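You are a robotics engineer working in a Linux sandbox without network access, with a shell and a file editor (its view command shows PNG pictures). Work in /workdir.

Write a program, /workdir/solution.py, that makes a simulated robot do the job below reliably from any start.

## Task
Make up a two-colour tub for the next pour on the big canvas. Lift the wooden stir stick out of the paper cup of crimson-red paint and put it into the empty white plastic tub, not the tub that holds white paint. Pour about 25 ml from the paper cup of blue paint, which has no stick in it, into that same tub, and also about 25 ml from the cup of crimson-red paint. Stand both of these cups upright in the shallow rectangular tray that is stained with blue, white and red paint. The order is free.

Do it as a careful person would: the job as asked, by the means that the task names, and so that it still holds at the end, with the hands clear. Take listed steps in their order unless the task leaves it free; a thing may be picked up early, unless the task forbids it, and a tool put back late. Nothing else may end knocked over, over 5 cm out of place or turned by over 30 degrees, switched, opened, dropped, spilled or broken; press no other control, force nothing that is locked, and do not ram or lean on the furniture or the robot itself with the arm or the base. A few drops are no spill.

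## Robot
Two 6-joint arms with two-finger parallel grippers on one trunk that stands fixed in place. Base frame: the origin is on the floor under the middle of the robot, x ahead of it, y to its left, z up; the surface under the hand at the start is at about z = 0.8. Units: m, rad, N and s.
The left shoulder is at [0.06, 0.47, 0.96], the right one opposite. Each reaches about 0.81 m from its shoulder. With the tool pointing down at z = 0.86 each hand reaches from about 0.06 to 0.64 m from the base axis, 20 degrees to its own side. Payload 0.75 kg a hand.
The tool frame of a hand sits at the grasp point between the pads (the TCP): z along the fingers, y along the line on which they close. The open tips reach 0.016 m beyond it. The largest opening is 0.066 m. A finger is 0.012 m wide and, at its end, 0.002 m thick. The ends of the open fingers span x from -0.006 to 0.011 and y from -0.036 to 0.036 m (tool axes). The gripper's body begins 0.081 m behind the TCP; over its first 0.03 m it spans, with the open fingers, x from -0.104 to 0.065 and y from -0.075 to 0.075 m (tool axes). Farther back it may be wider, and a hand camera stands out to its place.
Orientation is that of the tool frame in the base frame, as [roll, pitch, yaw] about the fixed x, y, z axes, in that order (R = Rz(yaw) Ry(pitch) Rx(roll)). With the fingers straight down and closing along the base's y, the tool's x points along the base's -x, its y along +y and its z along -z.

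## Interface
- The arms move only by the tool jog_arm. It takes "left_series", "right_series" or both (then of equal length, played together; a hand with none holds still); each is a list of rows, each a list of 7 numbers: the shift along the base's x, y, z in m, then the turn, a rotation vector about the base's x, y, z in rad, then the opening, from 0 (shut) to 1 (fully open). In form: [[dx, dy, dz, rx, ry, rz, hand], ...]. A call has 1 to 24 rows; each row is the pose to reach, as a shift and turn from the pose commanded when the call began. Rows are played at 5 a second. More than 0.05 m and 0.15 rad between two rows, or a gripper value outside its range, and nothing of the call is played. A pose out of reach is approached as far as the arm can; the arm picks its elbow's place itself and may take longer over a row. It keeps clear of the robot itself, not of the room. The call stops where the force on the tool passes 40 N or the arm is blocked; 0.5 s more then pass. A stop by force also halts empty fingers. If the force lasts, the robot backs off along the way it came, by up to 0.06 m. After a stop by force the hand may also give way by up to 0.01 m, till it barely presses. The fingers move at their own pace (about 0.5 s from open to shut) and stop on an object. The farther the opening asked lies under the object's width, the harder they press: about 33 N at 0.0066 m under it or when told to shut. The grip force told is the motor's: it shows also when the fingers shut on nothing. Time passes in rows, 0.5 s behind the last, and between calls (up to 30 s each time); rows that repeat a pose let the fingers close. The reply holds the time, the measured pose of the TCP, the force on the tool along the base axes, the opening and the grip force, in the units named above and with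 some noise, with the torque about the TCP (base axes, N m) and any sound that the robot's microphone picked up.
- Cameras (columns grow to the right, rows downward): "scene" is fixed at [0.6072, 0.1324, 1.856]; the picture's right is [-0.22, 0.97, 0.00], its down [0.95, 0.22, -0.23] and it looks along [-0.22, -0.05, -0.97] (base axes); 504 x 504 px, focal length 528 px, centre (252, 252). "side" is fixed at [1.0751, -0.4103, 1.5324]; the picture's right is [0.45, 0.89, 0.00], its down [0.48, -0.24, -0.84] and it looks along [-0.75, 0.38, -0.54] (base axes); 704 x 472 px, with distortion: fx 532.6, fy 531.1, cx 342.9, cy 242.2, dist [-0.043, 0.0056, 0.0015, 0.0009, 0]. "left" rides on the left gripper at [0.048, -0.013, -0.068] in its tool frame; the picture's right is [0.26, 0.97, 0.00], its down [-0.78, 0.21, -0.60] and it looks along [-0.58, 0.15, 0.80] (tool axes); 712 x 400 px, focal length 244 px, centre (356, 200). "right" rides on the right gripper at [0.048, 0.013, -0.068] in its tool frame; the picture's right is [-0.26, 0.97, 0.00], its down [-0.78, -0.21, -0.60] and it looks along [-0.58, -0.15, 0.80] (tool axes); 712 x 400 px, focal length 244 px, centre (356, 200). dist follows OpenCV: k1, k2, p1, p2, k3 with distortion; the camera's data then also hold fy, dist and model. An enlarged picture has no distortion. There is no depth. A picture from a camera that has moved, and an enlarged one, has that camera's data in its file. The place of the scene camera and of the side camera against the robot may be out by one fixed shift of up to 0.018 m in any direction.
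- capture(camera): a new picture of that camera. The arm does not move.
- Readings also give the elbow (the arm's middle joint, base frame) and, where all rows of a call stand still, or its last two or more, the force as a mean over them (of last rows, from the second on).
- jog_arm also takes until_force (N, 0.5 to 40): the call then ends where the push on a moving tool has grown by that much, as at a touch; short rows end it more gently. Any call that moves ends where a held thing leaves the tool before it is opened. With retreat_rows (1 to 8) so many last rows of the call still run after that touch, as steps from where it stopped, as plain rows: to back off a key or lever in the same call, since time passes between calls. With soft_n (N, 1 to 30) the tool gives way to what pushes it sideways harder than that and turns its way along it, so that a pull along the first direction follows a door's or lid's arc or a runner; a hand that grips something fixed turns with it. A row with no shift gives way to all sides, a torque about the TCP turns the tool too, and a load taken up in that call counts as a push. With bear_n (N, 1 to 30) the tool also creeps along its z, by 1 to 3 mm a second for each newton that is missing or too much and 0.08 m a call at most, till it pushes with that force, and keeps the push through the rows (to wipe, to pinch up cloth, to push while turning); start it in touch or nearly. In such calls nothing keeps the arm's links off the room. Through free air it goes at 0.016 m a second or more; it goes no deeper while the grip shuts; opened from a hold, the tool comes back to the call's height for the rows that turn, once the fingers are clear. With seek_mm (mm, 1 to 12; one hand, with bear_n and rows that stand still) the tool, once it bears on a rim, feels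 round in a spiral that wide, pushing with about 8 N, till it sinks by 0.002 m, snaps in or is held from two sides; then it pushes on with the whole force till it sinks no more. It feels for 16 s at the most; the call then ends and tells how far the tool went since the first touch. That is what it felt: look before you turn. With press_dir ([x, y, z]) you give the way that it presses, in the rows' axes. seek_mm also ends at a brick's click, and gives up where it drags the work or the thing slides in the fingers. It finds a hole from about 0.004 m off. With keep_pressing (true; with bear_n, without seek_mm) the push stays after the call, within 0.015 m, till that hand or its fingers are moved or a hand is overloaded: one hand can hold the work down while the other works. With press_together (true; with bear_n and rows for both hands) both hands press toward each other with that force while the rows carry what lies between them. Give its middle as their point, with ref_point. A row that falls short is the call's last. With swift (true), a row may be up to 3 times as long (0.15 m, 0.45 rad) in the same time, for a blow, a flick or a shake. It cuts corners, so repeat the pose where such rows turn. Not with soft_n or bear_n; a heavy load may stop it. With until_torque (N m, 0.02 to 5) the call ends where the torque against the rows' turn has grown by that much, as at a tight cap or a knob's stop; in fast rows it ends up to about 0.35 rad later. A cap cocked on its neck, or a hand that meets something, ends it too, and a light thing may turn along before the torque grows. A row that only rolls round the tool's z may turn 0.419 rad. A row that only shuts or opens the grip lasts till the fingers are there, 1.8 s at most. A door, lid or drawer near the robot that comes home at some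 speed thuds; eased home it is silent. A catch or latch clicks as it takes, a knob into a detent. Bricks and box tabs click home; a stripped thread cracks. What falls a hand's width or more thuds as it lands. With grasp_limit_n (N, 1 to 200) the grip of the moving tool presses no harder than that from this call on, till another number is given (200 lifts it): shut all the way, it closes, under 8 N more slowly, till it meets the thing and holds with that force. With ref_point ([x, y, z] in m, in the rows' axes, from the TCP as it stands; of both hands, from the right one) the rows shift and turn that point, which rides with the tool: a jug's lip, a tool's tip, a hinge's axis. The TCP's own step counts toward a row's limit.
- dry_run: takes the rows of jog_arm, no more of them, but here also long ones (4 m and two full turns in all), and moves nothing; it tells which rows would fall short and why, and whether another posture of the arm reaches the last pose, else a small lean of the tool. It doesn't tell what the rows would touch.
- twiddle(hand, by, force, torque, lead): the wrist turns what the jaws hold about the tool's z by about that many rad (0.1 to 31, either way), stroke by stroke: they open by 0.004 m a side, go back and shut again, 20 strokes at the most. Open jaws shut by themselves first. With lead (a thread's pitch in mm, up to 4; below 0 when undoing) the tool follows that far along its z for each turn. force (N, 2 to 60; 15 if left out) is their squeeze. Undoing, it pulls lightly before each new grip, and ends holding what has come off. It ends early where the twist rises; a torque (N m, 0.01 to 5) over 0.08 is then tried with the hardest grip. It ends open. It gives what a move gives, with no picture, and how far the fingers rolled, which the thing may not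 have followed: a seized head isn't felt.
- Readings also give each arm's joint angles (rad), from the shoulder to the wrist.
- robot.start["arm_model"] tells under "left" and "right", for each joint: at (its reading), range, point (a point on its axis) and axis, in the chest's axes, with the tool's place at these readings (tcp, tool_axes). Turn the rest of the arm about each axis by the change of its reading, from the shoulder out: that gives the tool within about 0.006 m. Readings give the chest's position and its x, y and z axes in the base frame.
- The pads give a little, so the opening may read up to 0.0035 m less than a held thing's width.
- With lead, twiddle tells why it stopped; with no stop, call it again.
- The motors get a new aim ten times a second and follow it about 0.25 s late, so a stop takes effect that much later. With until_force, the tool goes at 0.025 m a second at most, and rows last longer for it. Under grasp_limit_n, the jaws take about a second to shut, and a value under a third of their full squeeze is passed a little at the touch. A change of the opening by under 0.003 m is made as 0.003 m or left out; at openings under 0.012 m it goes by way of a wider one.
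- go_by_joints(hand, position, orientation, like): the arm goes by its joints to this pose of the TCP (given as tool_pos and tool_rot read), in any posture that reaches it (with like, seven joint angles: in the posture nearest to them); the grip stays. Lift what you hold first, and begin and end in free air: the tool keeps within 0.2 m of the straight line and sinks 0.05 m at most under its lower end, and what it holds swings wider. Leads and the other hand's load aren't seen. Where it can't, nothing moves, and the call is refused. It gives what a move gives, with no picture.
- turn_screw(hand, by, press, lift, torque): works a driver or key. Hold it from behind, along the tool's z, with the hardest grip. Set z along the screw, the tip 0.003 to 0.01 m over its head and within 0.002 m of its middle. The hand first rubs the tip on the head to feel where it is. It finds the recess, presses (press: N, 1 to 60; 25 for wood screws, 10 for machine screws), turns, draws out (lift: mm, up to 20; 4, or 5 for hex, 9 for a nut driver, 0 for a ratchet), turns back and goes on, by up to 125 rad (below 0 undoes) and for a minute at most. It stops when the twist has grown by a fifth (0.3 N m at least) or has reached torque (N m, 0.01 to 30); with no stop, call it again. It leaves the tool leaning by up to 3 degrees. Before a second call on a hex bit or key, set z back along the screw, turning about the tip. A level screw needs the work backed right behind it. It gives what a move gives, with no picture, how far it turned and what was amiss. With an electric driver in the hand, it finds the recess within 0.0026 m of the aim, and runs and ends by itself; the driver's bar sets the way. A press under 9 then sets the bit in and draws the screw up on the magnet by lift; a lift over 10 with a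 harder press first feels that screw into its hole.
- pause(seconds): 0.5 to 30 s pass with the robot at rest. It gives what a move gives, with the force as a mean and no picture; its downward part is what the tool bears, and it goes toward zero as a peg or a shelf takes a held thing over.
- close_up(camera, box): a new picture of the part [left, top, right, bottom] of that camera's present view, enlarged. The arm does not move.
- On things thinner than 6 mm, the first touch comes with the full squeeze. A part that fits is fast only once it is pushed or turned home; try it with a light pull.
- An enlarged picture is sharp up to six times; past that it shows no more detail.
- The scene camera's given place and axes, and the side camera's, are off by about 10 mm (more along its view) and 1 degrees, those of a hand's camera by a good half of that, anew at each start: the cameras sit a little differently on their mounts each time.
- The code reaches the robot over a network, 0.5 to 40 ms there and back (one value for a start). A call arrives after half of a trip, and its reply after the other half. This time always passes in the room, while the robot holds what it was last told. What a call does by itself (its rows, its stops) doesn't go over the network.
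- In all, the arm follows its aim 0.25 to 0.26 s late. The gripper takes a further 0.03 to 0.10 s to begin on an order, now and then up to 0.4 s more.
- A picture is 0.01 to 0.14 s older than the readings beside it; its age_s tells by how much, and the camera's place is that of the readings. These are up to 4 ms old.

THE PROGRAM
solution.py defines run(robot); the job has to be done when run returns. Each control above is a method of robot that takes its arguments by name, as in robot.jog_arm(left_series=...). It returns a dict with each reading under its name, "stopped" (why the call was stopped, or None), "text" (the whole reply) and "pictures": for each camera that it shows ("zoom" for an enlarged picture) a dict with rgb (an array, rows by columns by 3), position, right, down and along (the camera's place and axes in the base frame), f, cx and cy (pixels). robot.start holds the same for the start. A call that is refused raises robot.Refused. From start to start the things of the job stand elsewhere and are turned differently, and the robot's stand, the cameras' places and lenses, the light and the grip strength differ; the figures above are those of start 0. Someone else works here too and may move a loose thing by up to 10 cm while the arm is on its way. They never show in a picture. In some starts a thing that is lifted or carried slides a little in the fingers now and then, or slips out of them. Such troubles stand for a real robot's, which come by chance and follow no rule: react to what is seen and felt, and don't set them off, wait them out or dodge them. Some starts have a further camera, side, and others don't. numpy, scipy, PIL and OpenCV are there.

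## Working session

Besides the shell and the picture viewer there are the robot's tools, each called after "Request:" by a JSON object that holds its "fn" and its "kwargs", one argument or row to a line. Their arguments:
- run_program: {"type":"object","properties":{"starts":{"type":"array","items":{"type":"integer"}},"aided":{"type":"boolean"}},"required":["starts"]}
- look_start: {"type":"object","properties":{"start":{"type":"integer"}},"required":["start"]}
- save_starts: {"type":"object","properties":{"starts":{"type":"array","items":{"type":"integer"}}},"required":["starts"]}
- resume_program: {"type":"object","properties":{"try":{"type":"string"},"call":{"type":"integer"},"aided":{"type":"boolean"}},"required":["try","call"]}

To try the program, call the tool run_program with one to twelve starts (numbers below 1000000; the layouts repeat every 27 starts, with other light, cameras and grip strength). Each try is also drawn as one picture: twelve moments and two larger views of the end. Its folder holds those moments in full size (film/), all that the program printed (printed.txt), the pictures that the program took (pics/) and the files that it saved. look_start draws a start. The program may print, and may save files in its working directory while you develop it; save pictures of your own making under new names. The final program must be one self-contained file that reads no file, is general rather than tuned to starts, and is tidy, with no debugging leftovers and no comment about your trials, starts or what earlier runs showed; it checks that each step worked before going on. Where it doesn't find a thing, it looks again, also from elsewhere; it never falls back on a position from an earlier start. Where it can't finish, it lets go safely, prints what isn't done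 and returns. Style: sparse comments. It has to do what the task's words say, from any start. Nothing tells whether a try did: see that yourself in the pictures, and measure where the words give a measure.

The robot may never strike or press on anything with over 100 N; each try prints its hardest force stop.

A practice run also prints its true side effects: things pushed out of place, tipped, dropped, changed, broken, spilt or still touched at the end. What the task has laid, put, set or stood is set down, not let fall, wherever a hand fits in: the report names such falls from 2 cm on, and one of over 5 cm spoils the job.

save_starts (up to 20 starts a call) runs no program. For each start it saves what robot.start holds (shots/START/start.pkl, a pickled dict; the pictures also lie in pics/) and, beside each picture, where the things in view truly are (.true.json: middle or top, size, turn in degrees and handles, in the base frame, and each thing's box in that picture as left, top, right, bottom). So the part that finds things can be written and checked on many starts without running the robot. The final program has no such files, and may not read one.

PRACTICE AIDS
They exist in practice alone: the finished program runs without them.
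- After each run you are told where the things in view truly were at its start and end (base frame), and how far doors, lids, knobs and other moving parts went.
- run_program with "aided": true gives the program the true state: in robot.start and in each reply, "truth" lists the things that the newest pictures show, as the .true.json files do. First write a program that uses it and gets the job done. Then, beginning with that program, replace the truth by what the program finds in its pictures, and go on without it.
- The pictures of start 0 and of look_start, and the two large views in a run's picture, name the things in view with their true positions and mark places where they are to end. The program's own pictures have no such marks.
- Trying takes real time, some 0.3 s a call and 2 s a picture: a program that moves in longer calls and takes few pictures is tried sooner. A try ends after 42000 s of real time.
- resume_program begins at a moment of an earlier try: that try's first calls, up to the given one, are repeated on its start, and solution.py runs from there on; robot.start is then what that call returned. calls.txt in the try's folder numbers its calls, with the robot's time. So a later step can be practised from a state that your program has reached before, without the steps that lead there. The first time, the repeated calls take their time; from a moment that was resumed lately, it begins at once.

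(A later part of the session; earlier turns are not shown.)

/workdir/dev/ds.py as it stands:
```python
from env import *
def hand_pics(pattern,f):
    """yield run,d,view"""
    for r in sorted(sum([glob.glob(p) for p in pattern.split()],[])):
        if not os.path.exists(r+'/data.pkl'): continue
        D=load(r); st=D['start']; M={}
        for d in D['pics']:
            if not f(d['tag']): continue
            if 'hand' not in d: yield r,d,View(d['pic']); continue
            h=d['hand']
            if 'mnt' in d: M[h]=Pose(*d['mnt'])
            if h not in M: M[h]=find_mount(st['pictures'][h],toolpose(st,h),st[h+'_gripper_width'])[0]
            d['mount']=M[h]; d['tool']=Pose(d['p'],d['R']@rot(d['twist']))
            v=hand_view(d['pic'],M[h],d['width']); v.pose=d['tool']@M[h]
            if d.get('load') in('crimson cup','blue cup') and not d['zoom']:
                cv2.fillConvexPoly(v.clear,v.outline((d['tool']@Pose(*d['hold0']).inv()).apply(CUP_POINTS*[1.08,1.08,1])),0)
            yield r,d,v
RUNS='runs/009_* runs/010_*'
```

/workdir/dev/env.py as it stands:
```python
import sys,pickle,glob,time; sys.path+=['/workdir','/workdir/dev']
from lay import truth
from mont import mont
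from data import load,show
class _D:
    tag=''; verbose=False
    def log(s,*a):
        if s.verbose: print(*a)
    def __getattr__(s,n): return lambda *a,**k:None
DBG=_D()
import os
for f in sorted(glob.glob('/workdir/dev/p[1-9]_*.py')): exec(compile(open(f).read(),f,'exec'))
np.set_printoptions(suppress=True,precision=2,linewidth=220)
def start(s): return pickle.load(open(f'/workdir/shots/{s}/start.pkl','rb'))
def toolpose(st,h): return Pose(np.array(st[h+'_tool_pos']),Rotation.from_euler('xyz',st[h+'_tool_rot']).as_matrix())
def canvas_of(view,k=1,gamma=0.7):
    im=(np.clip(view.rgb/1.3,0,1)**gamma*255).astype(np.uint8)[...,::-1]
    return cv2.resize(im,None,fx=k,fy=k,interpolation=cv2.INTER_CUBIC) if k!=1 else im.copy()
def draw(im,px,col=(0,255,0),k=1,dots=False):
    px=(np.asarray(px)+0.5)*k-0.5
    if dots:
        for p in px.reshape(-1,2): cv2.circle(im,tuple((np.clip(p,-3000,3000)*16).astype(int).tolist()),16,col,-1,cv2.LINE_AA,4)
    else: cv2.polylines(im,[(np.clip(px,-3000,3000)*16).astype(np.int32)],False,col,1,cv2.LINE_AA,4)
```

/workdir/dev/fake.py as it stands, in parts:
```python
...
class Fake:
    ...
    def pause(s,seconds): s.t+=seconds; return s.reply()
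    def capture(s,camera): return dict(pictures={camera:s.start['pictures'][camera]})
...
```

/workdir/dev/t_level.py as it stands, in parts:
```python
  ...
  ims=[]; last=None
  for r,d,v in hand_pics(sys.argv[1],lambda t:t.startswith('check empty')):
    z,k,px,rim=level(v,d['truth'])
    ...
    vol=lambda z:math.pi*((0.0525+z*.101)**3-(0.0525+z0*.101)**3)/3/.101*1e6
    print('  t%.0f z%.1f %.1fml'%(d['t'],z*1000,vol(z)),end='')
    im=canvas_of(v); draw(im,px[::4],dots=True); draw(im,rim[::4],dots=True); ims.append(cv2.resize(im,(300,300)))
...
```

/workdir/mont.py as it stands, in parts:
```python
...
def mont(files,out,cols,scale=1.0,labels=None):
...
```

```bash
cd /workdir && sed -i "s/for r,d,v in hand_pics(sys.argv\[1\],lambda t:t.startswith('check empty')):/for r,d,v in hand_pics(sys.argv[1],lambda t:t.startswith('stick scene')):\n    if not d['zoom'] or norm(v.project(at_height(d['truth']['used mixing tub']['centre'],.908))-np.array(v.clear.shape[::-1])\/2)>170: continue/; s/vol(z)),end/vol(z)*-.1065\/z0*1.02),end/" dev/t_level.py && python dev/t_level.py 'runs/013_*' | grep -v '^$' | cut -c1-150; for s in 0 5 8 9 10 11 12 13; do echo == $s; grep -E 'paint|drain|hold pour|TROUBLE' runs/013_start$s/log.txt | sed 's/hold pour .* w/ h/; s/sure//; s/(\[[^]]*\],//; s/  */ /g' | cut -c1-100 | awk '/ h /{h=$0; sub(/.*dr /,"",h); next} {print $0, (/paint/?h:"")}'; done
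```

```text
runs/013_start0 blue cup: 25.7 ml poured|crimson cup: 26.0 ml poured|Done.|
  t81 z-102.7 0.0ml  t206 z-98.5 25.0ml  t333 z-94.0 52.4ml
runs/013_start10 the hand camera cannot see the empty tub|blue cup: 28.4 ml poured|crimson cup: 22.2 ml poured|Done.|
  t89 z-104.4 0.0ml  t198 z-102.4 11.6ml  t330 z-99.3 29.7ml  t453 z-96.3 47.5ml
runs/013_start11 blue cup: 30.6 ml poured|crimson cup: 31.0 ml poured|Done.|
  t83 z-101.0 0.0ml  t211 z-98.3 16.4ml  t327 z-93.6 45.5ml
runs/013_start12 the left arm was stopped: stopped in row 14 (left hand): the held thing left the tool; the commanded pose is now the measured one|blu
  t83 z-103.1 0.0ml  t121 z-103.3 -1.2ml  t260 z-101.1 11.8ml  t384 z-96.5 39.3ml
runs/013_start13 blue cup: 27.1 ml poured|crimson cup: 37.0 ml poured|Done.|
  t82 z-101.1 0.0ml  t206 z-96.9 25.6ml  t325 z-91.8 57.4ml
runs/013_start5 the hand camera cannot see the empty tub|blue cup: 34.5 ml poured|crimson cup: 30.9 ml poured|Done.|
  t217 z-105.0 0.0ml  t248 z-105.1 -0.6ml  t302 z-104.9 0.6ml  t424 z-99.7 30.6ml  t467 z-99.8 30.0ml  t591 z-94.9 59.0ml
runs/013_start8 blue cup: 35.7 ml poured|the left arm was stopped: stopped in row 12 (left hand): the held thing left the tool; the commanded pose is 
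  t99 z-103.6 0.0ml  t223 z-97.9 33.6ml  t267 z-97.9 33.6ml  t327 z-98.0 33.0ml  t350 z-98.0 33.0ml  t374 z-98.0 33.0ml  t396 z-98.0 33.0ml  t418 z-98
runs/013_start9 blue cup: 23.8 ml poured|crimson cup: 26.6 ml poured|Done.|
  t82 z-99.6 0.0ml  t208 z-95.5 25.6ml  t337 z-91.5 51.0ml
== 0
 120.3 paint [ 21.772 21.403 -79.432 53.545] 69.501 0.56 [ 0. -2.8 0. ] 21)
 126.9 paint [ 46.096 45.87 -89.524 55.405] 62.932 0.604 [ 0.1 0.9 -0. ] 46)
 131.1 drain [ 65.615 65.501 -89.6 ] 65) 
 173.9 paint [ 55.588 54.695 -89.292 63.855] 35.717 0.354 [0. 0.7 0. ] 54)
 247.3 paint [ 21.772 21.344 -80.665 53.092] 71.113 0.285 [ 0.1 -2.5 0. ] 22)
 253.7 paint [ 45.644 45.33 -91. 53.541] 69.515 0.557 [-0.1 1.6 0. ] 46)
 258.1 drain [ 63.423 63.223 -90.142] 63) 
 300.5 paint [ 53.396 52.565 -89.613 61.741] 42.02 0.342 [ 0.1 -0.3 0. ] 53)
== 5
 125.8 TROUBLE the hand camera cannot see the empty tub 
 338.1 paint [ 21.772 21.531 -84.369 52.741] 72.362 0.488 [ 0. -0.2 0. ] 25)
 344.5 paint [ 45.292 44.979 -88.493 51.826] 75.609 0.44 [0. 1.5 0. ] 48)
 348.2 drain [ 61.5 61.728 -89.849] 65) 
 389.9 paint [ 51.474 51.153 -88.537 62.529] 39.627 0.392 [-0.1 -1.1 -0. ] 54)
 504.1 paint [ 21.772 22.489 -114.414 49.902] 82.234 0.149 [-0.1 4.2 -0. ] 23)
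 510.3 paint [ 42.454 43.022 -79.103 52.638] 72.728 0.282 [ -0.1 -10.4 0. ] 43)
 514.8 drain [ 62.398 62.532 -89.393] 63) 
 557.2 paint [ 52.371 52.308 -92.279 62.306] 40.298 0.307 [-0.1 0. -0. ] 53)
== 8
 134.8 paint [ 21.772 21.258 -92.475 53.157] 70.882 0.44 [0.1 0.1 0. ] 24)
 141.1 paint [ 45.708 45.479 -89.043 52.985] 71.492 0.484 [0.1 0.7 0. ] 48)
 146.2 drain [ 62.789 63.963 -90.305] 66) 
 188.0 paint [ 52.763 51.935 -91.314 64.369] 34.243 0.308 [ 0. 0.4 -0. ] 53)
 297.3 TROUBLE the left arm was stopped: stopped in row 12 (left hand): the held thing left the tool 
 326.6 TROUBLE the crimson cup is out of reach 
 350.1 TROUBLE the crimson cup is out of reach 
 373.6 TROUBLE the crimson cup is out of reach 
 396.3 TROUBLE the crimson cup is out of reach 
 418.1 TROUBLE the crimson cup is out of reach 
 440.4 TROUBLE the crimson cup is out of reach 
 461.8 TROUBLE the crimson cup is out of reach 
== 9
 121.0 paint [ 21.772 22.973 -69.012 55.873] 61.301 0.187 [-0.1 -7.1 0. ] 21)
 127.5 paint [ 48.424 48.084 -94.782 58.265] 53.15 0.477 [ 0.2 0.3 -0. ] 46)
 132.2 drain [ 69.161 69.133 -89.925] 67) 
 175.8 paint [ 59.134 58.31 -89.95 66.711] 27.816 0.349 [ 0.1 -0.1 -0. ] 56)
 252.1 paint [ 21.772 21.578 -85.145 45.866] 95.1 0.513 [-0. -2.6 -0. ] 20)
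 257.9 paint [ 38.418 38.365 -93.267 47.979] 88.524 0.403 [ 0. -0. -0.] 36)
 262.4 drain [ 57.67 57.884 -89.872] 55) 
 303.9 paint [ 47.643 47.189 -84.749 56.137] 60.385 0.32 [ 0. -5.2 -0. ] 44)
== 10
 126.7 paint [ 21.772 23.546 -110.717 48.796] 85.891 0.062 [-0.1 9.6 -0. ] 41)
 132.9 paint [ 41.347 41.26 -86.326 57.347] 56.238 0.12 [-0.2 3.6 -0. ] 55)
 137.5 paint [ 49.898 50.127 -86.791 60.247] 46.691 0.121 [-0. 0.1 -0. ] 61)
 174.7 TROUBLE the hand camera cannot see the empty tub 
 239.7 paint [ 21.772 21.511 -106.002 55.946] 61.046 0.088 [-0. 3.1 0. ] 27)
 246.5 paint [ 48.498 48.457 -82.052 58.015] 53.986 0.297 [ 0.1 -6.9 0. ] 53)
 251.4 drain [ 68.841 68.974 -89.409] 72) 
 294.8 paint [ 58.814 57.587 -91.11 68.173] 24.052 0.179 [0. 1.6 0. ] 61)
 371.8 paint [ 21.772 21.602 -81.878 48.982] 85.284 0.492 [ 0.2 -2.4 0. ] 23)
 377.4 paint [ 41.533 41.467 -88.173 48.775] 85.959 0.582 [-0. 0.3 -0. ] 43)
 381.1 drain [ 58.41 58.381 -89.823] 59) 
 421.9 paint [ 48.383 47.863 -90.996 55.608] 62.222 0.562 [-0. 2. 0.] 48)
== 11
 121.8 paint [ 21.772 21.932 -93.177 57.79 ] 54.74 0.184 [-0. 0.4 0. ] 24)
 128.5 paint [ 50.342 50.034 -88.447 57.529] 55.621 0.281 [-0.1 -2. 0. ] 52)
 132.8 drain [ 68.226 68.27 -90.076] 70) 
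 176.2 paint [ 58.199 57.717 -81.007 68.38 ] 23.536 0.125 [-0.1 -1.4 -0. ] 59)
 246.2 paint [ 21.772 21.449 -91.086 43.887] 100.974 0.546 [-0. 0.5 -0. ] 22)
 251.8 paint [ 36.439 35.932 -94.167 45.533] 96.108 0.443 [-0. -0.7 -0. ] 36)
 256.3 drain [ 55.52 55.688 -90.03 ] 56) 
 296.9 paint [ 45.493 44.535 -91.779 55.2 ] 63.65 0.347 [-0. -0.2 -0. ] 44)
== 12
 113.9 TROUBLE the left arm was stopped: stopped in row 14 (left hand): the held thing left the tool 
 170.8 paint [ 21.772 21.842 -68.534 54.409] 66.436 0.541 [-0.1 -2.9 0. ] 24)
 177.3 paint [ 46.96 46.813 -87.349 53.468] 69.774 0.543 [ 0. 1.3 -0. ] 49)
 181.2 drain [ 63.34 63.398 -90.138] 65) 
 224.0 paint [ 53.313 52.919 -85.794 62.953] 38.362 0.306 [ 0. -0.8 -0. ] 54)
 300.5 paint [ 21.772 23.308 -62.043 53.827] 68.496 0.188 [ 0. -8.7 0. ] 25)
 307.3 paint [ 46.379 46.796 -86.329 51.691] 76.087 0.508 [-0.1 0.6 -0. ] 49)
 311.3 drain [ 61.353 61.309 -90.006] 63) 
 353.0 paint [ 51.326 50.927 -87.12 60.898] 44.634 0.263 [-0. -0.4 -0. ] 52)
== 13
 114.7 paint [ 21.772 21.879 -76.132 51.953] 75.162 0.394 [-0. -3.6 -0. ] 20)
 121.0 paint [ 44.504 44.498 -92.807 52.921] 71.722 0.478 [0.1 4. 0. ] 43)
 125.2 drain [ 62.716 62.578 -89.877] 61) 
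 167.0 paint [ 52.689 51.982 -92.447 61.377] 43.141 0.373 [ 0.1 -0.7 -0. ] 51)
 240.1 paint [ 21.772 21.986 -83.92 44.125] 100.281 0.523 [-0.1 -1.8 -0. ] 22)
 245.7 paint [ 36.677 36.481 -91.413 44.603] 98.877 0.48 [0. 0.7 0. ] 36)
 250.9 drain [ 54.742 55.705 -89.912] 55) 
 291.5 paint [ 44.715 44.041 -91.958 56.152] 60.33 0.357 [-0.1 -0.3 0. ] 43)
```

```bash
cd /workdir && awk '$1>223 && $1<330' runs/013_start8/log.txt | cut -c1-190; echo; awk '$1>83 && $1<170' runs/013_start12/log.txt | cut -c1-190; echo;  awk '$1>89 && $1<240' runs/013_start10/log.txt | cut -c1-190
```

```text
 233.4 find crimson cup [0.696 0.226 0.883] 0.99 True
 236.9 find crimson cup [0.693 0.222 0.881] 0.96 True
 238.3 find crimson cup [0.692 0.222 0.881] 0.96 True
 244.8 hold shut w 0.005 sure 0.967 dp [0.3 1.7 1.2] dr [ 2.4 -2.5 -0. ] ([0.696, 0.227, 0.84], 1)
 247.8 stand [0.675 0.255 0.878] 0.998
 248.9 hold stand w 0.005 sure 0.973 dp [-1.1 -0.2  1.7] dr [-0.2  0.4 -0. ] ([0.676, 0.258, 0.879], 4)
 256.7 placed [0.674 0.254 0.88 ] ([0.676, 0.257, 0.84], 3)
 267.4 find crimson cup [0.685 0.286 0.802] 0.96 True
 267.4 find blue cup [0.549 0.137 0.769] 0.85 True
 267.4 find empty tub [0.341 0.167 0.83 ] 0.8 True
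 267.4 find tray [0.53  0.16  0.806] 0.67 True
 267.4 survey crimson cup [0.007 0.004] blue cup [0.01  0.005] empty tub [0.014 0.001] tray [0.012 0.006]
 267.4 find empty tub [0.364 0.148 0.916] 0.89 True
 267.4 leaning empty tub [0.331 0.201 0.917] 122.0 1.0
 267.4 serve crimson cup 0.64
 276.8 find crimson cup [0.678 0.257 0.886] 0.96 True
 280.4 find crimson cup [0.674 0.253 0.883] 0.96 True
 281.7 find crimson cup [0.674 0.253 0.883] 0.97 True
 290.9 hold shut w 0.005 sure 0.98 dp [-1.1  1.1  3.8] dr [ 1.4 -2.  -0. ] ([0.675, 0.256, 0.84], 1)
 293.9 pour 0.998
 293.9 look empty tub 0.95
 297.3 REPLY ['stopped in row 12 (left hand): the held thing left the tool; the commanded pose is now the measured one']
 297.3 TROUBLE the left arm was stopped: stopped in row 12 (left hand): the held thing left the tool; the commanded pose is now the measured one
 303.7 find crimson cup [0.666 0.283 0.738] 0.38 False
 303.7 find blue cup [0.547 0.138 0.762] 0.86 True
 303.7 find empty tub [0.341 0.167 0.832] 0.79 True
 303.7 find tray [0.527 0.158 0.805] 0.68 True
 303.7 find crimson cup [0.692 0.331 0.92 ] 0.63 False
 314.0 find crimson cup [0.632 0.3   0.892] 0.34 False
 318.2 find crimson cup [0.328 0.137 0.88 ] 0.05 False
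 321.3 find crimson cup [0.359 0.15  0.864] 0.74 True
 326.6 survey crimson cup [-0.276 -0.131] blue cup [0.01  0.004] empty tub [0.014 0.001] tray [0.011 0.005]
 326.6 find empty tub [0.364 0.148 0.917] 0.89 True
 326.6 leaning empty tub [0.332 0.201 0.917] 122.0 1.0
 326.6 serve crimson cup -1.016
 326.6 TROUBLE the crimson cup is out of reach
 326.6 find crimson cup [0.667 0.281 0.742] 0.37 False
 326.6 find blue cup [0.547 0.138 0.762] 0.86 True
 326.6 find empty tub [0.341 0.167 0.831] 0.8 True
 326.6 find tray [0.527 0.158 0.805] 0.68 True
 326.6 find crimson cup [0.678 0.322 0.903] 0.64 False

  91.9 find blue cup [0.376 0.036 0.866] 0.94 True
 100.6 find blue cup [0.377 0.033 0.871] 0.97 True
 101.8 find blue cup [0.376 0.031 0.869] 0.96 True
 107.7 hold shut w 0.006 sure 0.86 dp [ 0.5 -4.1 -2.2] dr [3.2 4.  0. ] ([0.379, 0.033, 0.843], 9)
 110.3 pour 0.998
 110.3 look empty tub 0.98
 113.9 REPLY ['heard: thud', 'stopped in row 14 (left hand): the held thing left the tool; the commanded pose is now the measured one']
 113.9 TROUBLE the left arm was stopped: stopped in row 14 (left hand): the held thing left the tool; the commanded pose is now the measured one
 121.2 find crimson cup [0.693 0.24  0.83 ] 0.96 True
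 121.2 find blue cup [0.352 0.062 0.809] 0.89 True
 121.2 find empty tub [0.326 0.217 0.855] 0.78 True
 121.2 find tray [0.517 0.151 0.805] 0.68 True
 121.2 survey crimson cup [-0.003 -0.   ] blue cup [-0.    -0.007] empty tub [-0.    -0.008] tray [-0.001 -0.002]
 121.2 find empty tub [0.35  0.196 0.933] 0.9 True
 121.2 leaning empty tub [0.305 0.248 0.919] 123.0 0.95
 121.2 serve blue cup 0.329
 130.3 find blue cup [0.369 0.063 0.867] 0.95 True
 136.2 find blue cup [0.369 0.06  0.872] 0.97 True
 142.3 find blue cup [0.371 0.063 0.877] 0.96 True
 143.6 find blue cup [0.371 0.063 0.877] 0.97 True
 150.6 hold shut w 0.005 sure 0.862 dp [0.1 0.7 4.1] dr [ 4.8 -6.1  0. ] ([0.374, 0.06, 0.842], 4)
 153.5 pour 0.935
 153.5 look empty tub 0.96
 162.8 find empty tub [0.34  0.205 0.902] 0.81 True

  89.3 find crimson cup [0.696 0.248 0.841] 0.97 True
  89.3 find blue cup [0.406 0.004 0.818] 0.92 True
  89.3 find empty tub [0.329 0.186 0.858] 0.77 True
  89.3 find tray [0.51  0.158 0.823] 0.73 True
  89.3 survey crimson cup [0.006 0.006] blue cup [0.001 0.   ] empty tub [0.001 0.003] tray [0.003 0.005]
  89.3 find empty tub [0.364 0.159 0.947] 0.84 True
  89.3 leaning empty tub [0.293 0.203 0.916] 156.0 0.93
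  89.3 serve blue cup 0.467
  97.6 find blue cup [ 0.426 -0.008  0.867] 0.94 True
 102.7 find blue cup [ 0.42  -0.014  0.861] 0.92 True
 104.8 find blue cup [ 0.42  -0.016  0.858] 0.89 True
 110.0 hold shut w 0.011 sure 0.797 dp [  8.3   0.3 -10. ] dr [-0.4 23.6  0. ] ([0.427, -0.002, 0.841], 5)
 112.6 pour 0.956
 112.6 look empty tub 0.97
 118.0 find empty tub [0.345 0.171 0.902] 0.7 True
 126.7 hold pour blue cup w 0.005 sure 0.771 dp [-1.2 -1.  -7.6] dr [-0.1  9.6 -0. ] ([0.305, 0.17, 1.002], 41)
 126.7 paint [  21.772   23.546 -110.717   48.796] 85.891 0.062
 132.9 hold pour blue cup w 0.005 sure 0.872 dp [1.4 1.3 0.8] dr [-0.2  3.6 -0. ] ([0.304, 0.173, 0.998], 55)
 132.9 paint [ 41.347  41.26  -86.326  57.347] 56.238 0.12
 137.5 hold pour blue cup w 0.005 sure 0.842 dp [ 0.6 -0.1 -0.4] dr [-0.   0.1 -0. ] ([0.306, 0.171, 0.995], 61)
 137.5 paint [ 49.898  50.127 -86.791  60.247] 46.691 0.121
 137.5 floor [-0.011 -0.029] 0.94
 148.9 find crimson cup [0.696 0.248 0.84 ] 0.97 True
 148.9 find empty tub [0.329 0.186 0.858] 0.78 True
 148.9 find tray [0.51  0.158 0.823] 0.74 True
 148.9 survey crimson cup [0.006 0.006] blue cup [-0.035 -0.462] empty tub [0.001 0.003] tray [0.003 0.005]
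 148.9 pour 0.909
 148.9 look empty tub 0.97
 155.2 find empty tub [0.339 0.187 0.907] 0.25 False
 157.0 find crimson cup [0.696 0.248 0.841] 0.97 True
 157.0 find empty tub [0.33  0.185 0.86 ] 0.77 True
 157.0 find tray [0.51  0.159 0.823] 0.74 True
 157.0 survey crimson cup [0.006 0.006] blue cup [-0.069 -0.445] empty tub [0.001 0.003] tray [0.003 0.005]
 157.0 look empty tub 0.96
 161.5 find empty tub [0.341 0.211 0.919] 0.2 False
 162.9 find crimson cup [0.697 0.248 0.841] 0.97 True
 162.9 find empty tub [0.328 0.186 0.857] 0.77 True
 162.9 find tray [0.51  0.158 0.823] 0.73 True
 162.9 survey crimson cup [0.006 0.006] blue cup [-0.07  -0.442] empty tub [0.001 0.003] tray [0.004 0.005]
 162.9 look empty tub 0.97
 167.2 find empty tub [0.331 0.158 0.883] 0.32 False
 169.1 find crimson cup [0.696 0.248 0.841] 0.97 True
 169.1 find empty tub [0.329 0.186 0.858] 0.78 True
 169.1 find tray [0.51  0.158 0.823] 0.74 True
 169.1 survey crimson cup [0.006 0.006] blue cup [-0.067 -0.446] empty tub [0.001 0.003] tray [0.003 0.005]
 169.1 look empty tub 0.95
 173.6 find empty tub [0.339 0.179 0.896] 0.13 False
 174.7 find crimson cup [0.697 0.248 0.841] 0.97 True
 174.7 find empty tub [0.329 0.186 0.858] 0.78 True
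 174.7 find tray [0.51  0.158 0.824] 0.73 True
 174.7 survey crimson cup [0.006 0.006] blue cup [-0.074 -0.44 ] empty tub [0.001 0.003] tray [0.003 0.005]
 174.7 TROUBLE the hand camera cannot see the empty tub
 198.5 find crimson cup [0.696 0.248 0.841] 0.97 True
 198.5 find blue cup [ 0.398 -0.013  0.83 ] 0.9 True
 198.5 find empty tub [0.329 0.186 0.858] 0.77 True
 198.5 find tray [0.511 0.158 0.828] 0.73 True
 198.5 survey crimson cup [0.006 0.006] blue cup [ 0.001 -0.   ] empty tub [0.001 0.003] tray [0.004 0.005]
 198.5 find empty tub [0.364 0.159 0.947] 0.85 True
 198.5 leaning empty tub [0.294 0.203 0.917] 155.0 0.93
 198.5 serve blue cup 0.7
 208.6 find blue cup [ 0.416 -0.025  0.867] 0.93 True
 212.7 find blue cup [ 0.411 -0.022  0.877] 0.92 True
 214.1 find blue cup [ 0.413 -0.026  0.869] 0.95 True
 217.2 find blue cup [ 0.411 -0.022  0.877] 0.91 True
 221.8 hold shut w 0.005 sure 0.888 dp [-2.1  0.6  4.2] dr [ 3.4  9.6 -0. ] ([0.416, -0.018, 0.84], 1)
 224.8 pour 0.998
 224.8 look empty tub 0.95
 231.0 find empty tub [0.349 0.168 0.904] 0.81 True
 239.7 hold pour blue cup w 0.005 sure 0.915 dp [-1.2 -0.1 -0.4] dr [-0.   3.1  0. ] ([0.312, 0.154, 0.987], 27)
 239.7 paint [  21.772   21.511 -106.002   55.946] 61.046 0.088
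```

View /workdir/m1.png

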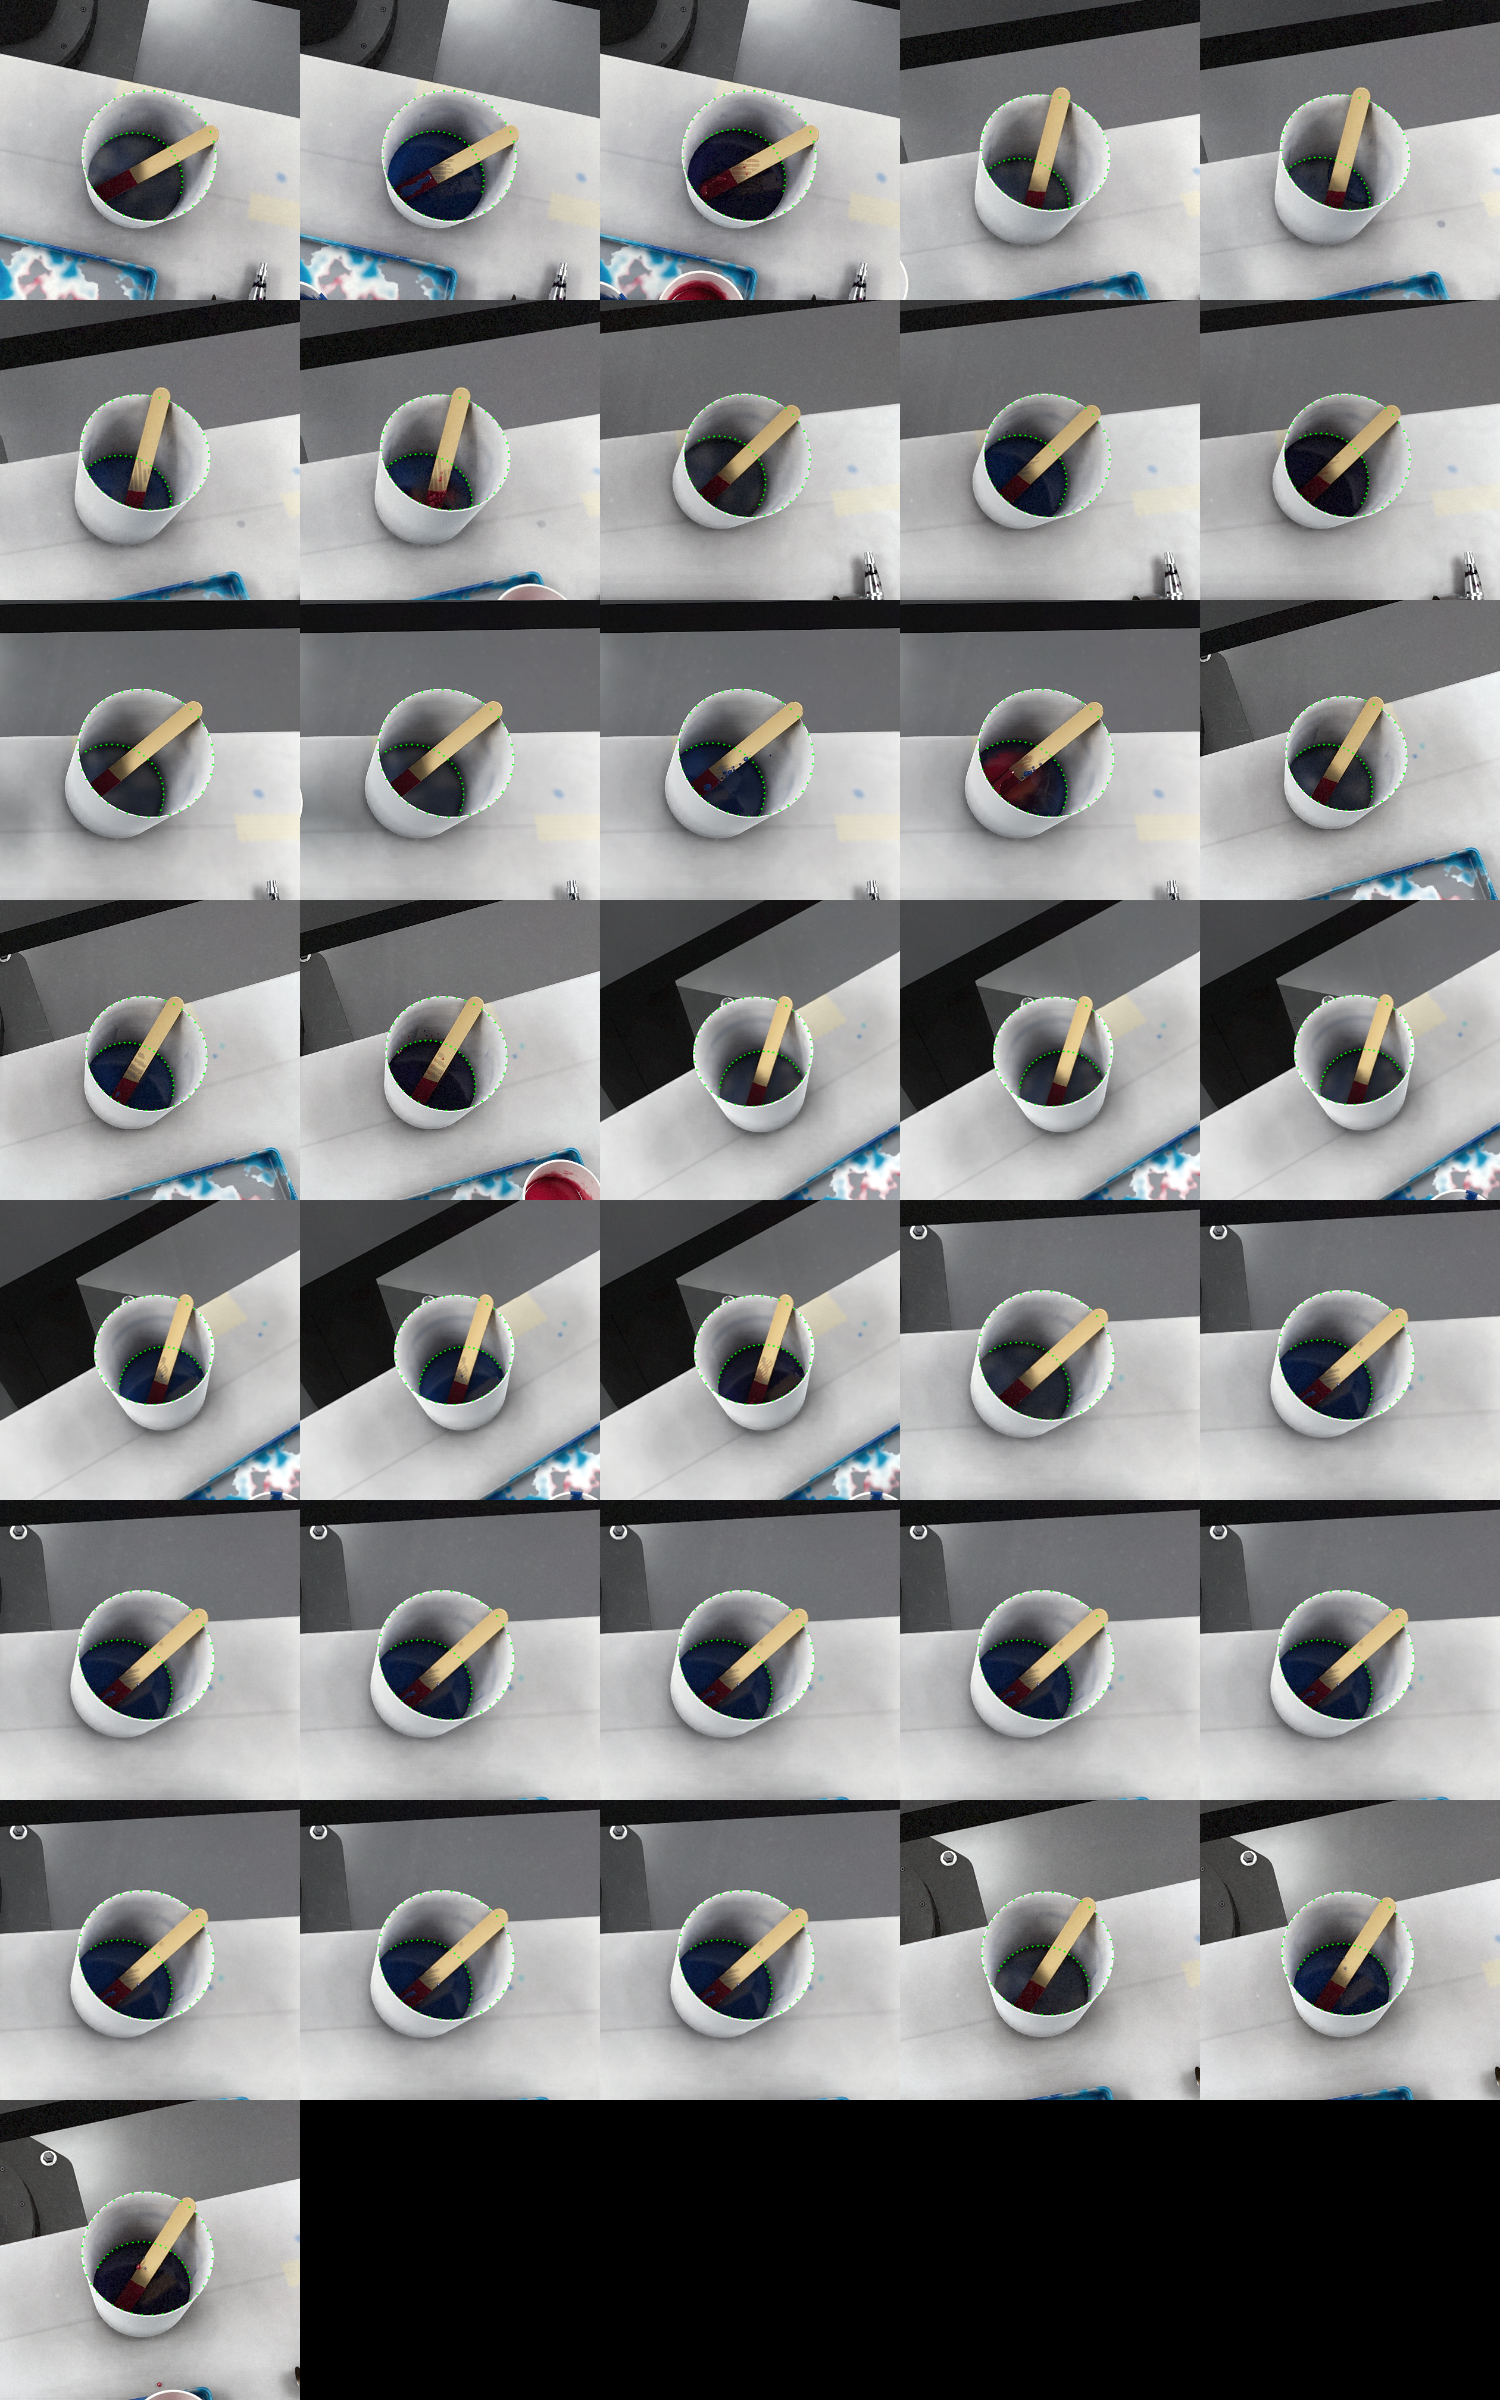

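```bash
cd /workdir && awk 'NR<3' runs/013_start8/calls.txt | cut -c1-200; grep -nE ' (28[0-9]|29[0-9]|30[0-4])\.[0-9]' runs/013_start8/calls.txt | cut -c1-220 | head -20; ls runs/013_start8/film runs/013_start8/pics | head -24; cat > dev/a.py <<'EOF'
from ds import *
ims=[]
for run,t0,t1 in (('runs/013_start8',281,304),('runs/013_start12',101,122),('runs/013_start10',104,127)):
  for r,d,v in hand_pics(run,lambda t:True):
    if t0<d['t']<t1 and 'side' not in d['tag'] and not ('stick' in d['tag']):
        im=canvas_of(v); ims.append(cv2.resize(im,(int(im.shape[1]*280/im.shape[0]),280))); print(r,d['t'],d['tag'],d.get('p'))
mont(ims,'m1.png',3,1)
EOF
python dev/a.py
```

```text
1 4.2 s jog_arm
2 4.2 s capture
121:121 280.4 s jog_arm
122:122 280.4 s capture
123:123 281.7 s jog_arm
124:124 281.7 s capture
125:125 284.2 s jog_arm
126:126 285.2 s jog_arm
127:127 286.1 s jog_arm
128:128 287.0 s jog_arm
129:129 288.1 s jog_arm
130:130 289.0 s jog_arm
131:131 290.9 s jog_arm
132:132 291.0 s close_up
133:133 293.9 s jog_arm
134:134 297.3 s jog_arm
135:135 298.7 s jog_arm
136:136 299.6 s jog_arm
137:137 303.7 s jog_arm
138:138 303.7 s capture
runs/013_start8/film:
00_0s.png
01_23s.png
02_48s.png
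03_80s.png
04_105s.png
05_135s.png
06_198s.png
07_237s.png
08_282s.png
09_331s.png
10_378s.png
11_462s.png

runs/013_start8/pics:
000_left.json
000_left.png
000_right.json
000_right.png
000_scene.json
000_scene.png
000_side.json
000_side.png
002_left.json
runs/013_start8 281.7 near [0.63 0.25 0.91]
runs/013_start8 290.9 shut [0.65 0.23 0.88]
runs/013_start8 303.7 spot empty tub scene None
runs/013_start12 101.8 near [0.39 0.07 0.9 ]
runs/013_start12 107.7 shut [0.37 0.06 0.86]
runs/013_start12 121.2 spot empty tub scene None
runs/013_start10 104.8 near [0.42 0.03 0.89]
runs/013_start10 110.0 shut [0.41 0.01 0.84]
runs/013_start10 118.0 spot empty tub [0.44 0.29 1.03]
runs/013_start10 126.7 pour blue cup [0.28 0.18 1.01]
```

View /workdir/m1.png

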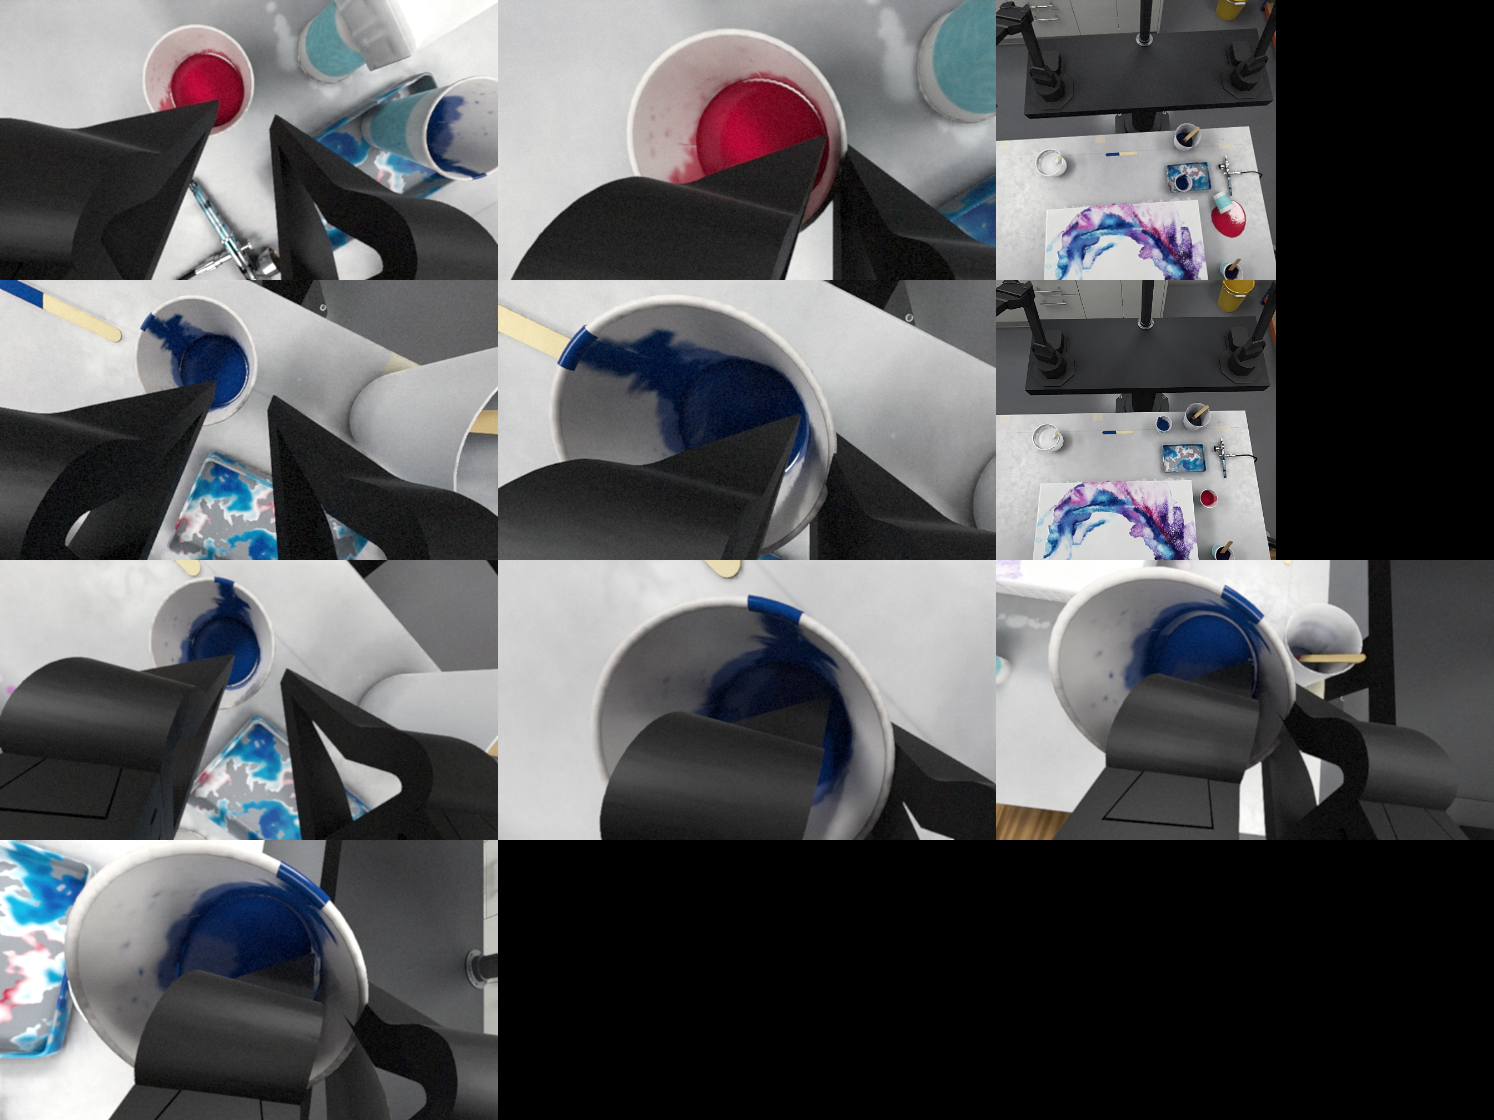

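```bash
cd /workdir && cat > solution.py <<'EOF'
import numpy as np
def run(robot):
    r=robot.start
    def show(r):
        t=[t for t in robot.capture(camera='left')['truth'] if t['name']=='magenta paint cup']
        print(r['t'],r['left_tool_pos'],r['left_gripper_width'],r['left_finger_force'],t and (t[0]['centre'],t[0]['tilt']),r['stopped'])
    show(r)
    for i in range(14):
        r=robot.jog_arm(left_series=[[-0.001*k,0,0.005*k,0,0,0,0] for k in (1,2)])
        show(r)
        if r['stopped']: show(robot.pause(seconds=1)); break
EOF
```

```text
(no output)
```

Request:
{"fn": "resume_program", "kwargs": {
  "try": "013_start8",
  "call": 133,
  "aided": true
}}

```text
start 8: the program ran to its end; ended at 305 s after 21 calls; force stops 0; side effects: magenta cup was dropped, not set down; picture: runs/014_start8/film.png
truly, at the start (base frame, m): magenta stir stick middle [0.675, 0.238, 0.867], turned 148.0 degrees; used mixing tub middle [0.349, 0.147, 0.854], turned 108.0 degrees; blue paint cup middle [0.454, -0.044, 0.839], turned -75.0 degrees; drip tray middle [0.52, 0.15, 0.811], turned 90.0 degrees; magenta paint cup middle [0.693, 0.227, 0.839], turned 90.0 degrees; white stir stick middle [0.427, -0.441, 0.861], turned 109.0 degrees; white paint tub middle [0.43, -0.45, 0.854], turned 90.0 degrees; airbrush trigger middle [0.512, 0.315, 0.811], slid to -0.0 (shut 0.0, open 0.003); airbrush middle [0.522, 0.342, 0.808], turned 179.0 degrees; upturned paper cup middle [0.654, 0.122, 0.839], turned -50.0 degrees
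truly, at the end (base frame, m): magenta stir stick middle [0.346, 0.156, 0.861], turned 124.0 degrees; used mixing tub middle [0.349, 0.147, 0.854], turned 108.0 degrees; blue paint cup middle [0.548, 0.11, 0.843], turned -68.0 degrees; drip tray middle [0.52, 0.15, 0.811], turned 90.0 degrees; magenta paint cup middle [0.648, 0.227, 0.839], turned 109.0 degrees; upturned paper cup middle [0.654, 0.122, 0.839], turned -50.0 degrees; airbrush trigger middle [0.512, 0.315, 0.811], slid to -0.0 (shut 0.0, open 0.003); airbrush middle [0.522, 0.342, 0.808], turned 179.0 degrees; violet stir stick middle [0.884, 0.268, 0.867], turned 167.0 degrees; violet paint cup middle [0.905, 0.263, 0.839], turned 90.0 degrees; white stir stick middle [0.427, -0.441, 0.861], turned 109.0 degrees; white paint tub middle [0.43, -0.45, 0.854], turned 90.0 degrees; purple stir stick middle [0.989, 0.245, 0.866], turned 154.0 degrees; white paint bottle cap middle [0.368, -0.87, 0.951], turned 130.0 degrees; purple paint cup middle [1.009, 0.236, 0.839], turned 90.0 degrees; white paint bottle middle [0.368, -0.87, 0.878], turned 130.0 degrees
truly, parts that move: airbrush trigger slides from 0 (shut) to 3 (open) mm: -0 at the start, -0 to -0 on the way, -0 at the end
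293.9 [0.65, 0.2305, 0.9106] 0.0022 21.5 ([0.678, 0.249, 0.856], 7) None
294.8 [0.6488, 0.2308, 0.9189] 0.0022 22.1 ([0.676, 0.25, 0.865], 7) None
295.8 [0.6472, 0.2311, 0.9297] 0.0022 21.8 ([0.675, 0.25, 0.875], 7) None
296.8 [0.6453, 0.2301, 0.9403] 0.0022 22.5 ([0.673, 0.249, 0.886], 7) None
297.7 [0.6447, 0.2302, 0.9497] 0.0022 22.2 ([0.672, 0.248, 0.896], 7) None
298.7 [0.6432, 0.2304, 0.9606] 0.0022 21.9 ([0.67, 0.249, 0.906], 7) None
299.6 [0.6414, 0.2308, 0.9713] 0.0022 22.6 ([0.669, 0.249, 0.917], 7) None
300.6 [0.6402, 0.2301, 0.9816] 0.0022 22.0 ([0.668, 0.248, 0.927], 7) None
301.6 [0.6389, 0.2295, 0.9912] 0.0022 21.7 ([0.666, 0.247, 0.937], 7) None
303.2 [0.6376, 0.2295, 1.0059] 0.0 16.3 ([0.648, 0.227, 0.839], 0) stopped in row 2 (left hand): the held thing left the tool; the commanded pose is now the measured one
304.8 [0.6376, 0.2295, 1.0058] 0.0 16.6 ([0.648, 0.227, 0.839], 0) None
```

```bash
cd /workdir && cat > solution.py <<'EOF'
import numpy as np
def run(robot):
    r=robot.start
    def show(r):
        t=[t for t in robot.capture(camera='left')['truth'] if t['name']=='magenta paint cup']
        print(r['t'],r['left_tool_pos'],r['left_gripper_width'],r['left_finger_force'],t and (t[0]['centre'],t[0]['tilt']),r['stopped'])
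    show(r)
    show(robot.jog_arm(left_series=[[0,0,-0.004*k,0,0,0,0.45] for k in (1,2,3)]))
    show(robot.jog_arm(left_series=[[0,0,0,0,0,0,0]]*6,grasp_limit_n=200))
    for i in range(20):
        r=robot.jog_arm(left_series=[[-0.001*k,0,0.005*k,0,0,0,0] for k in (1,2)])
        show(r)
        if r['stopped']: show(robot.pause(seconds=1)); break
EOF
```

```text
(no output)
```

Request:
{"fn": "resume_program", "kwargs": {
  "try": "013_start8",
  "call": 130,
  "aided": true
}}

```text
start 8: the program ran to its end; ended at 311 s after 45 calls; force stops 0; side effects: magenta cup is still touched; picture: runs/015_start8/film.png
truly, at the start (base frame, m): magenta stir stick middle [0.675, 0.238, 0.867], turned 148.0 degrees; used mixing tub middle [0.349, 0.147, 0.854], turned 108.0 degrees; blue paint cup middle [0.454, -0.044, 0.839], turned -75.0 degrees; drip tray middle [0.52, 0.15, 0.811], turned 90.0 degrees; magenta paint cup middle [0.693, 0.227, 0.839], turned 90.0 degrees; white stir stick middle [0.427, -0.441, 0.861], turned 109.0 degrees; white paint tub middle [0.43, -0.45, 0.854], turned 90.0 degrees; airbrush trigger middle [0.512, 0.315, 0.811], slid to -0.0 (shut 0.0, open 0.003); airbrush middle [0.522, 0.342, 0.808], turned 179.0 degrees; upturned paper cup middle [0.654, 0.122, 0.839], turned -50.0 degrees
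truly, at the end (base frame, m): magenta stir stick middle [0.346, 0.156, 0.861], turned 124.0 degrees; used mixing tub middle [0.349, 0.147, 0.854], turned 108.0 degrees; blue paint cup middle [0.548, 0.11, 0.843], turned -68.0 degrees; drip tray middle [0.52, 0.15, 0.811], turned 90.0 degrees; magenta paint cup middle [0.645, 0.25, 1.02], turned 105.0 degrees; upturned paper cup middle [0.654, 0.122, 0.839], turned -50.0 degrees; airbrush trigger middle [0.512, 0.315, 0.811], slid to -0.0 (shut 0.0, open 0.003); airbrush middle [0.522, 0.342, 0.808], turned 179.0 degrees; violet stir stick middle [0.884, 0.268, 0.867], turned 167.0 degrees; white stir stick middle [0.427, -0.441, 0.861], turned 109.0 degrees; white paint tub middle [0.43, -0.45, 0.854], turned 90.0 degrees; violet paint cup middle [0.905, 0.263, 0.839], turned 90.0 degrees; white paint bottle cap middle [0.368, -0.87, 0.951], turned 130.0 degrees; purple stir stick middle [0.989, 0.245, 0.866], turned 154.0 degrees; white paint bottle middle [0.368, -0.87, 0.878], turned 130.0 degrees
truly, parts that move: airbrush trigger slides from 0 (shut) to 3 (open) mm: -0 at the start, -0 to -0 on the way, -0 at the end
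289.0 [0.6484, 0.2341, 0.8736] 0.0302 0.1 ([0.675, 0.256, 0.839], 0) None
290.2 [0.6484, 0.2345, 0.8701] 0.0302 0.1 ([0.675, 0.256, 0.839], 0) None
292.1 [0.6485, 0.2347, 0.8704] 0.0059 22.0 ([0.674, 0.258, 0.84], 1) None
293.1 [0.6471, 0.2353, 0.871] 0.0059 22.2 ([0.672, 0.258, 0.84], 1) None
294.0 [0.6444, 0.2356, 0.8775] 0.0059 22.0 ([0.669, 0.258, 0.846], 2) None
295.0 [0.642, 0.235, 0.8899] 0.0039 21.5 ([0.673, 0.253, 0.848], 5) None
296.0 [0.6391, 0.2362, 0.8941] 0.0036 22.0 ([0.669, 0.254, 0.852], 5) None
296.9 [0.6377, 0.2366, 0.9044] 0.0036 22.2 ([0.667, 0.254, 0.862], 5) None
297.9 [0.6357, 0.2371, 0.9139] 0.0036 21.9 ([0.665, 0.255, 0.871], 5) None
298.9 [0.6347, 0.2367, 0.9241] 0.0036 21.9 ([0.664, 0.254, 0.882], 5) None
299.8 [0.6333, 0.2366, 0.9345] 0.0036 21.9 ([0.663, 0.254, 0.892], 5) None
300.8 [0.6316, 0.2363, 0.9448] 0.0036 22.1 ([0.661, 0.254, 0.902], 5) None
301.8 [0.6299, 0.2359, 0.9548] 0.0036 22.3 ([0.659, 0.253, 0.912], 5) None
302.7 [0.6285, 0.2352, 0.9641] 0.0036 21.8 ([0.658, 0.252, 0.921], 5) None
303.7 [0.6274, 0.2354, 0.9752] 0.0036 21.3 ([0.657, 0.252, 0.933], 5) None
304.6 [0.6267, 0.2354, 0.9851] 0.0035 22.1 ([0.656, 0.252, 0.942], 7) None
305.6 [0.6249, 0.2343, 0.9955] 0.0034 22.0 ([0.654, 0.25, 0.952], 7) None
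306.6 [0.6234, 0.2341, 1.0062] 0.0034 22.0 ([0.653, 0.25, 0.963], 7) None
307.5 [0.6225, 0.2341, 1.0162] 0.0034 22.1 ([0.652, 0.25, 0.973], 7) None
308.5 [0.6201, 0.2333, 1.0257] 0.0034 22.3 ([0.649, 0.249, 0.983], 7) None
309.4 [0.6179, 0.2334, 1.0368] 0.0034 22.1 ([0.647, 0.249, 0.993], 7) None
310.4 [0.6168, 0.234, 1.0481] 0.0034 21.9 ([0.646, 0.249, 1.005], 7) None
311.4 [0.6154, 0.2343, 1.0629] 0.0034 21.4 ([0.645, 0.25, 1.02], 7) None
```

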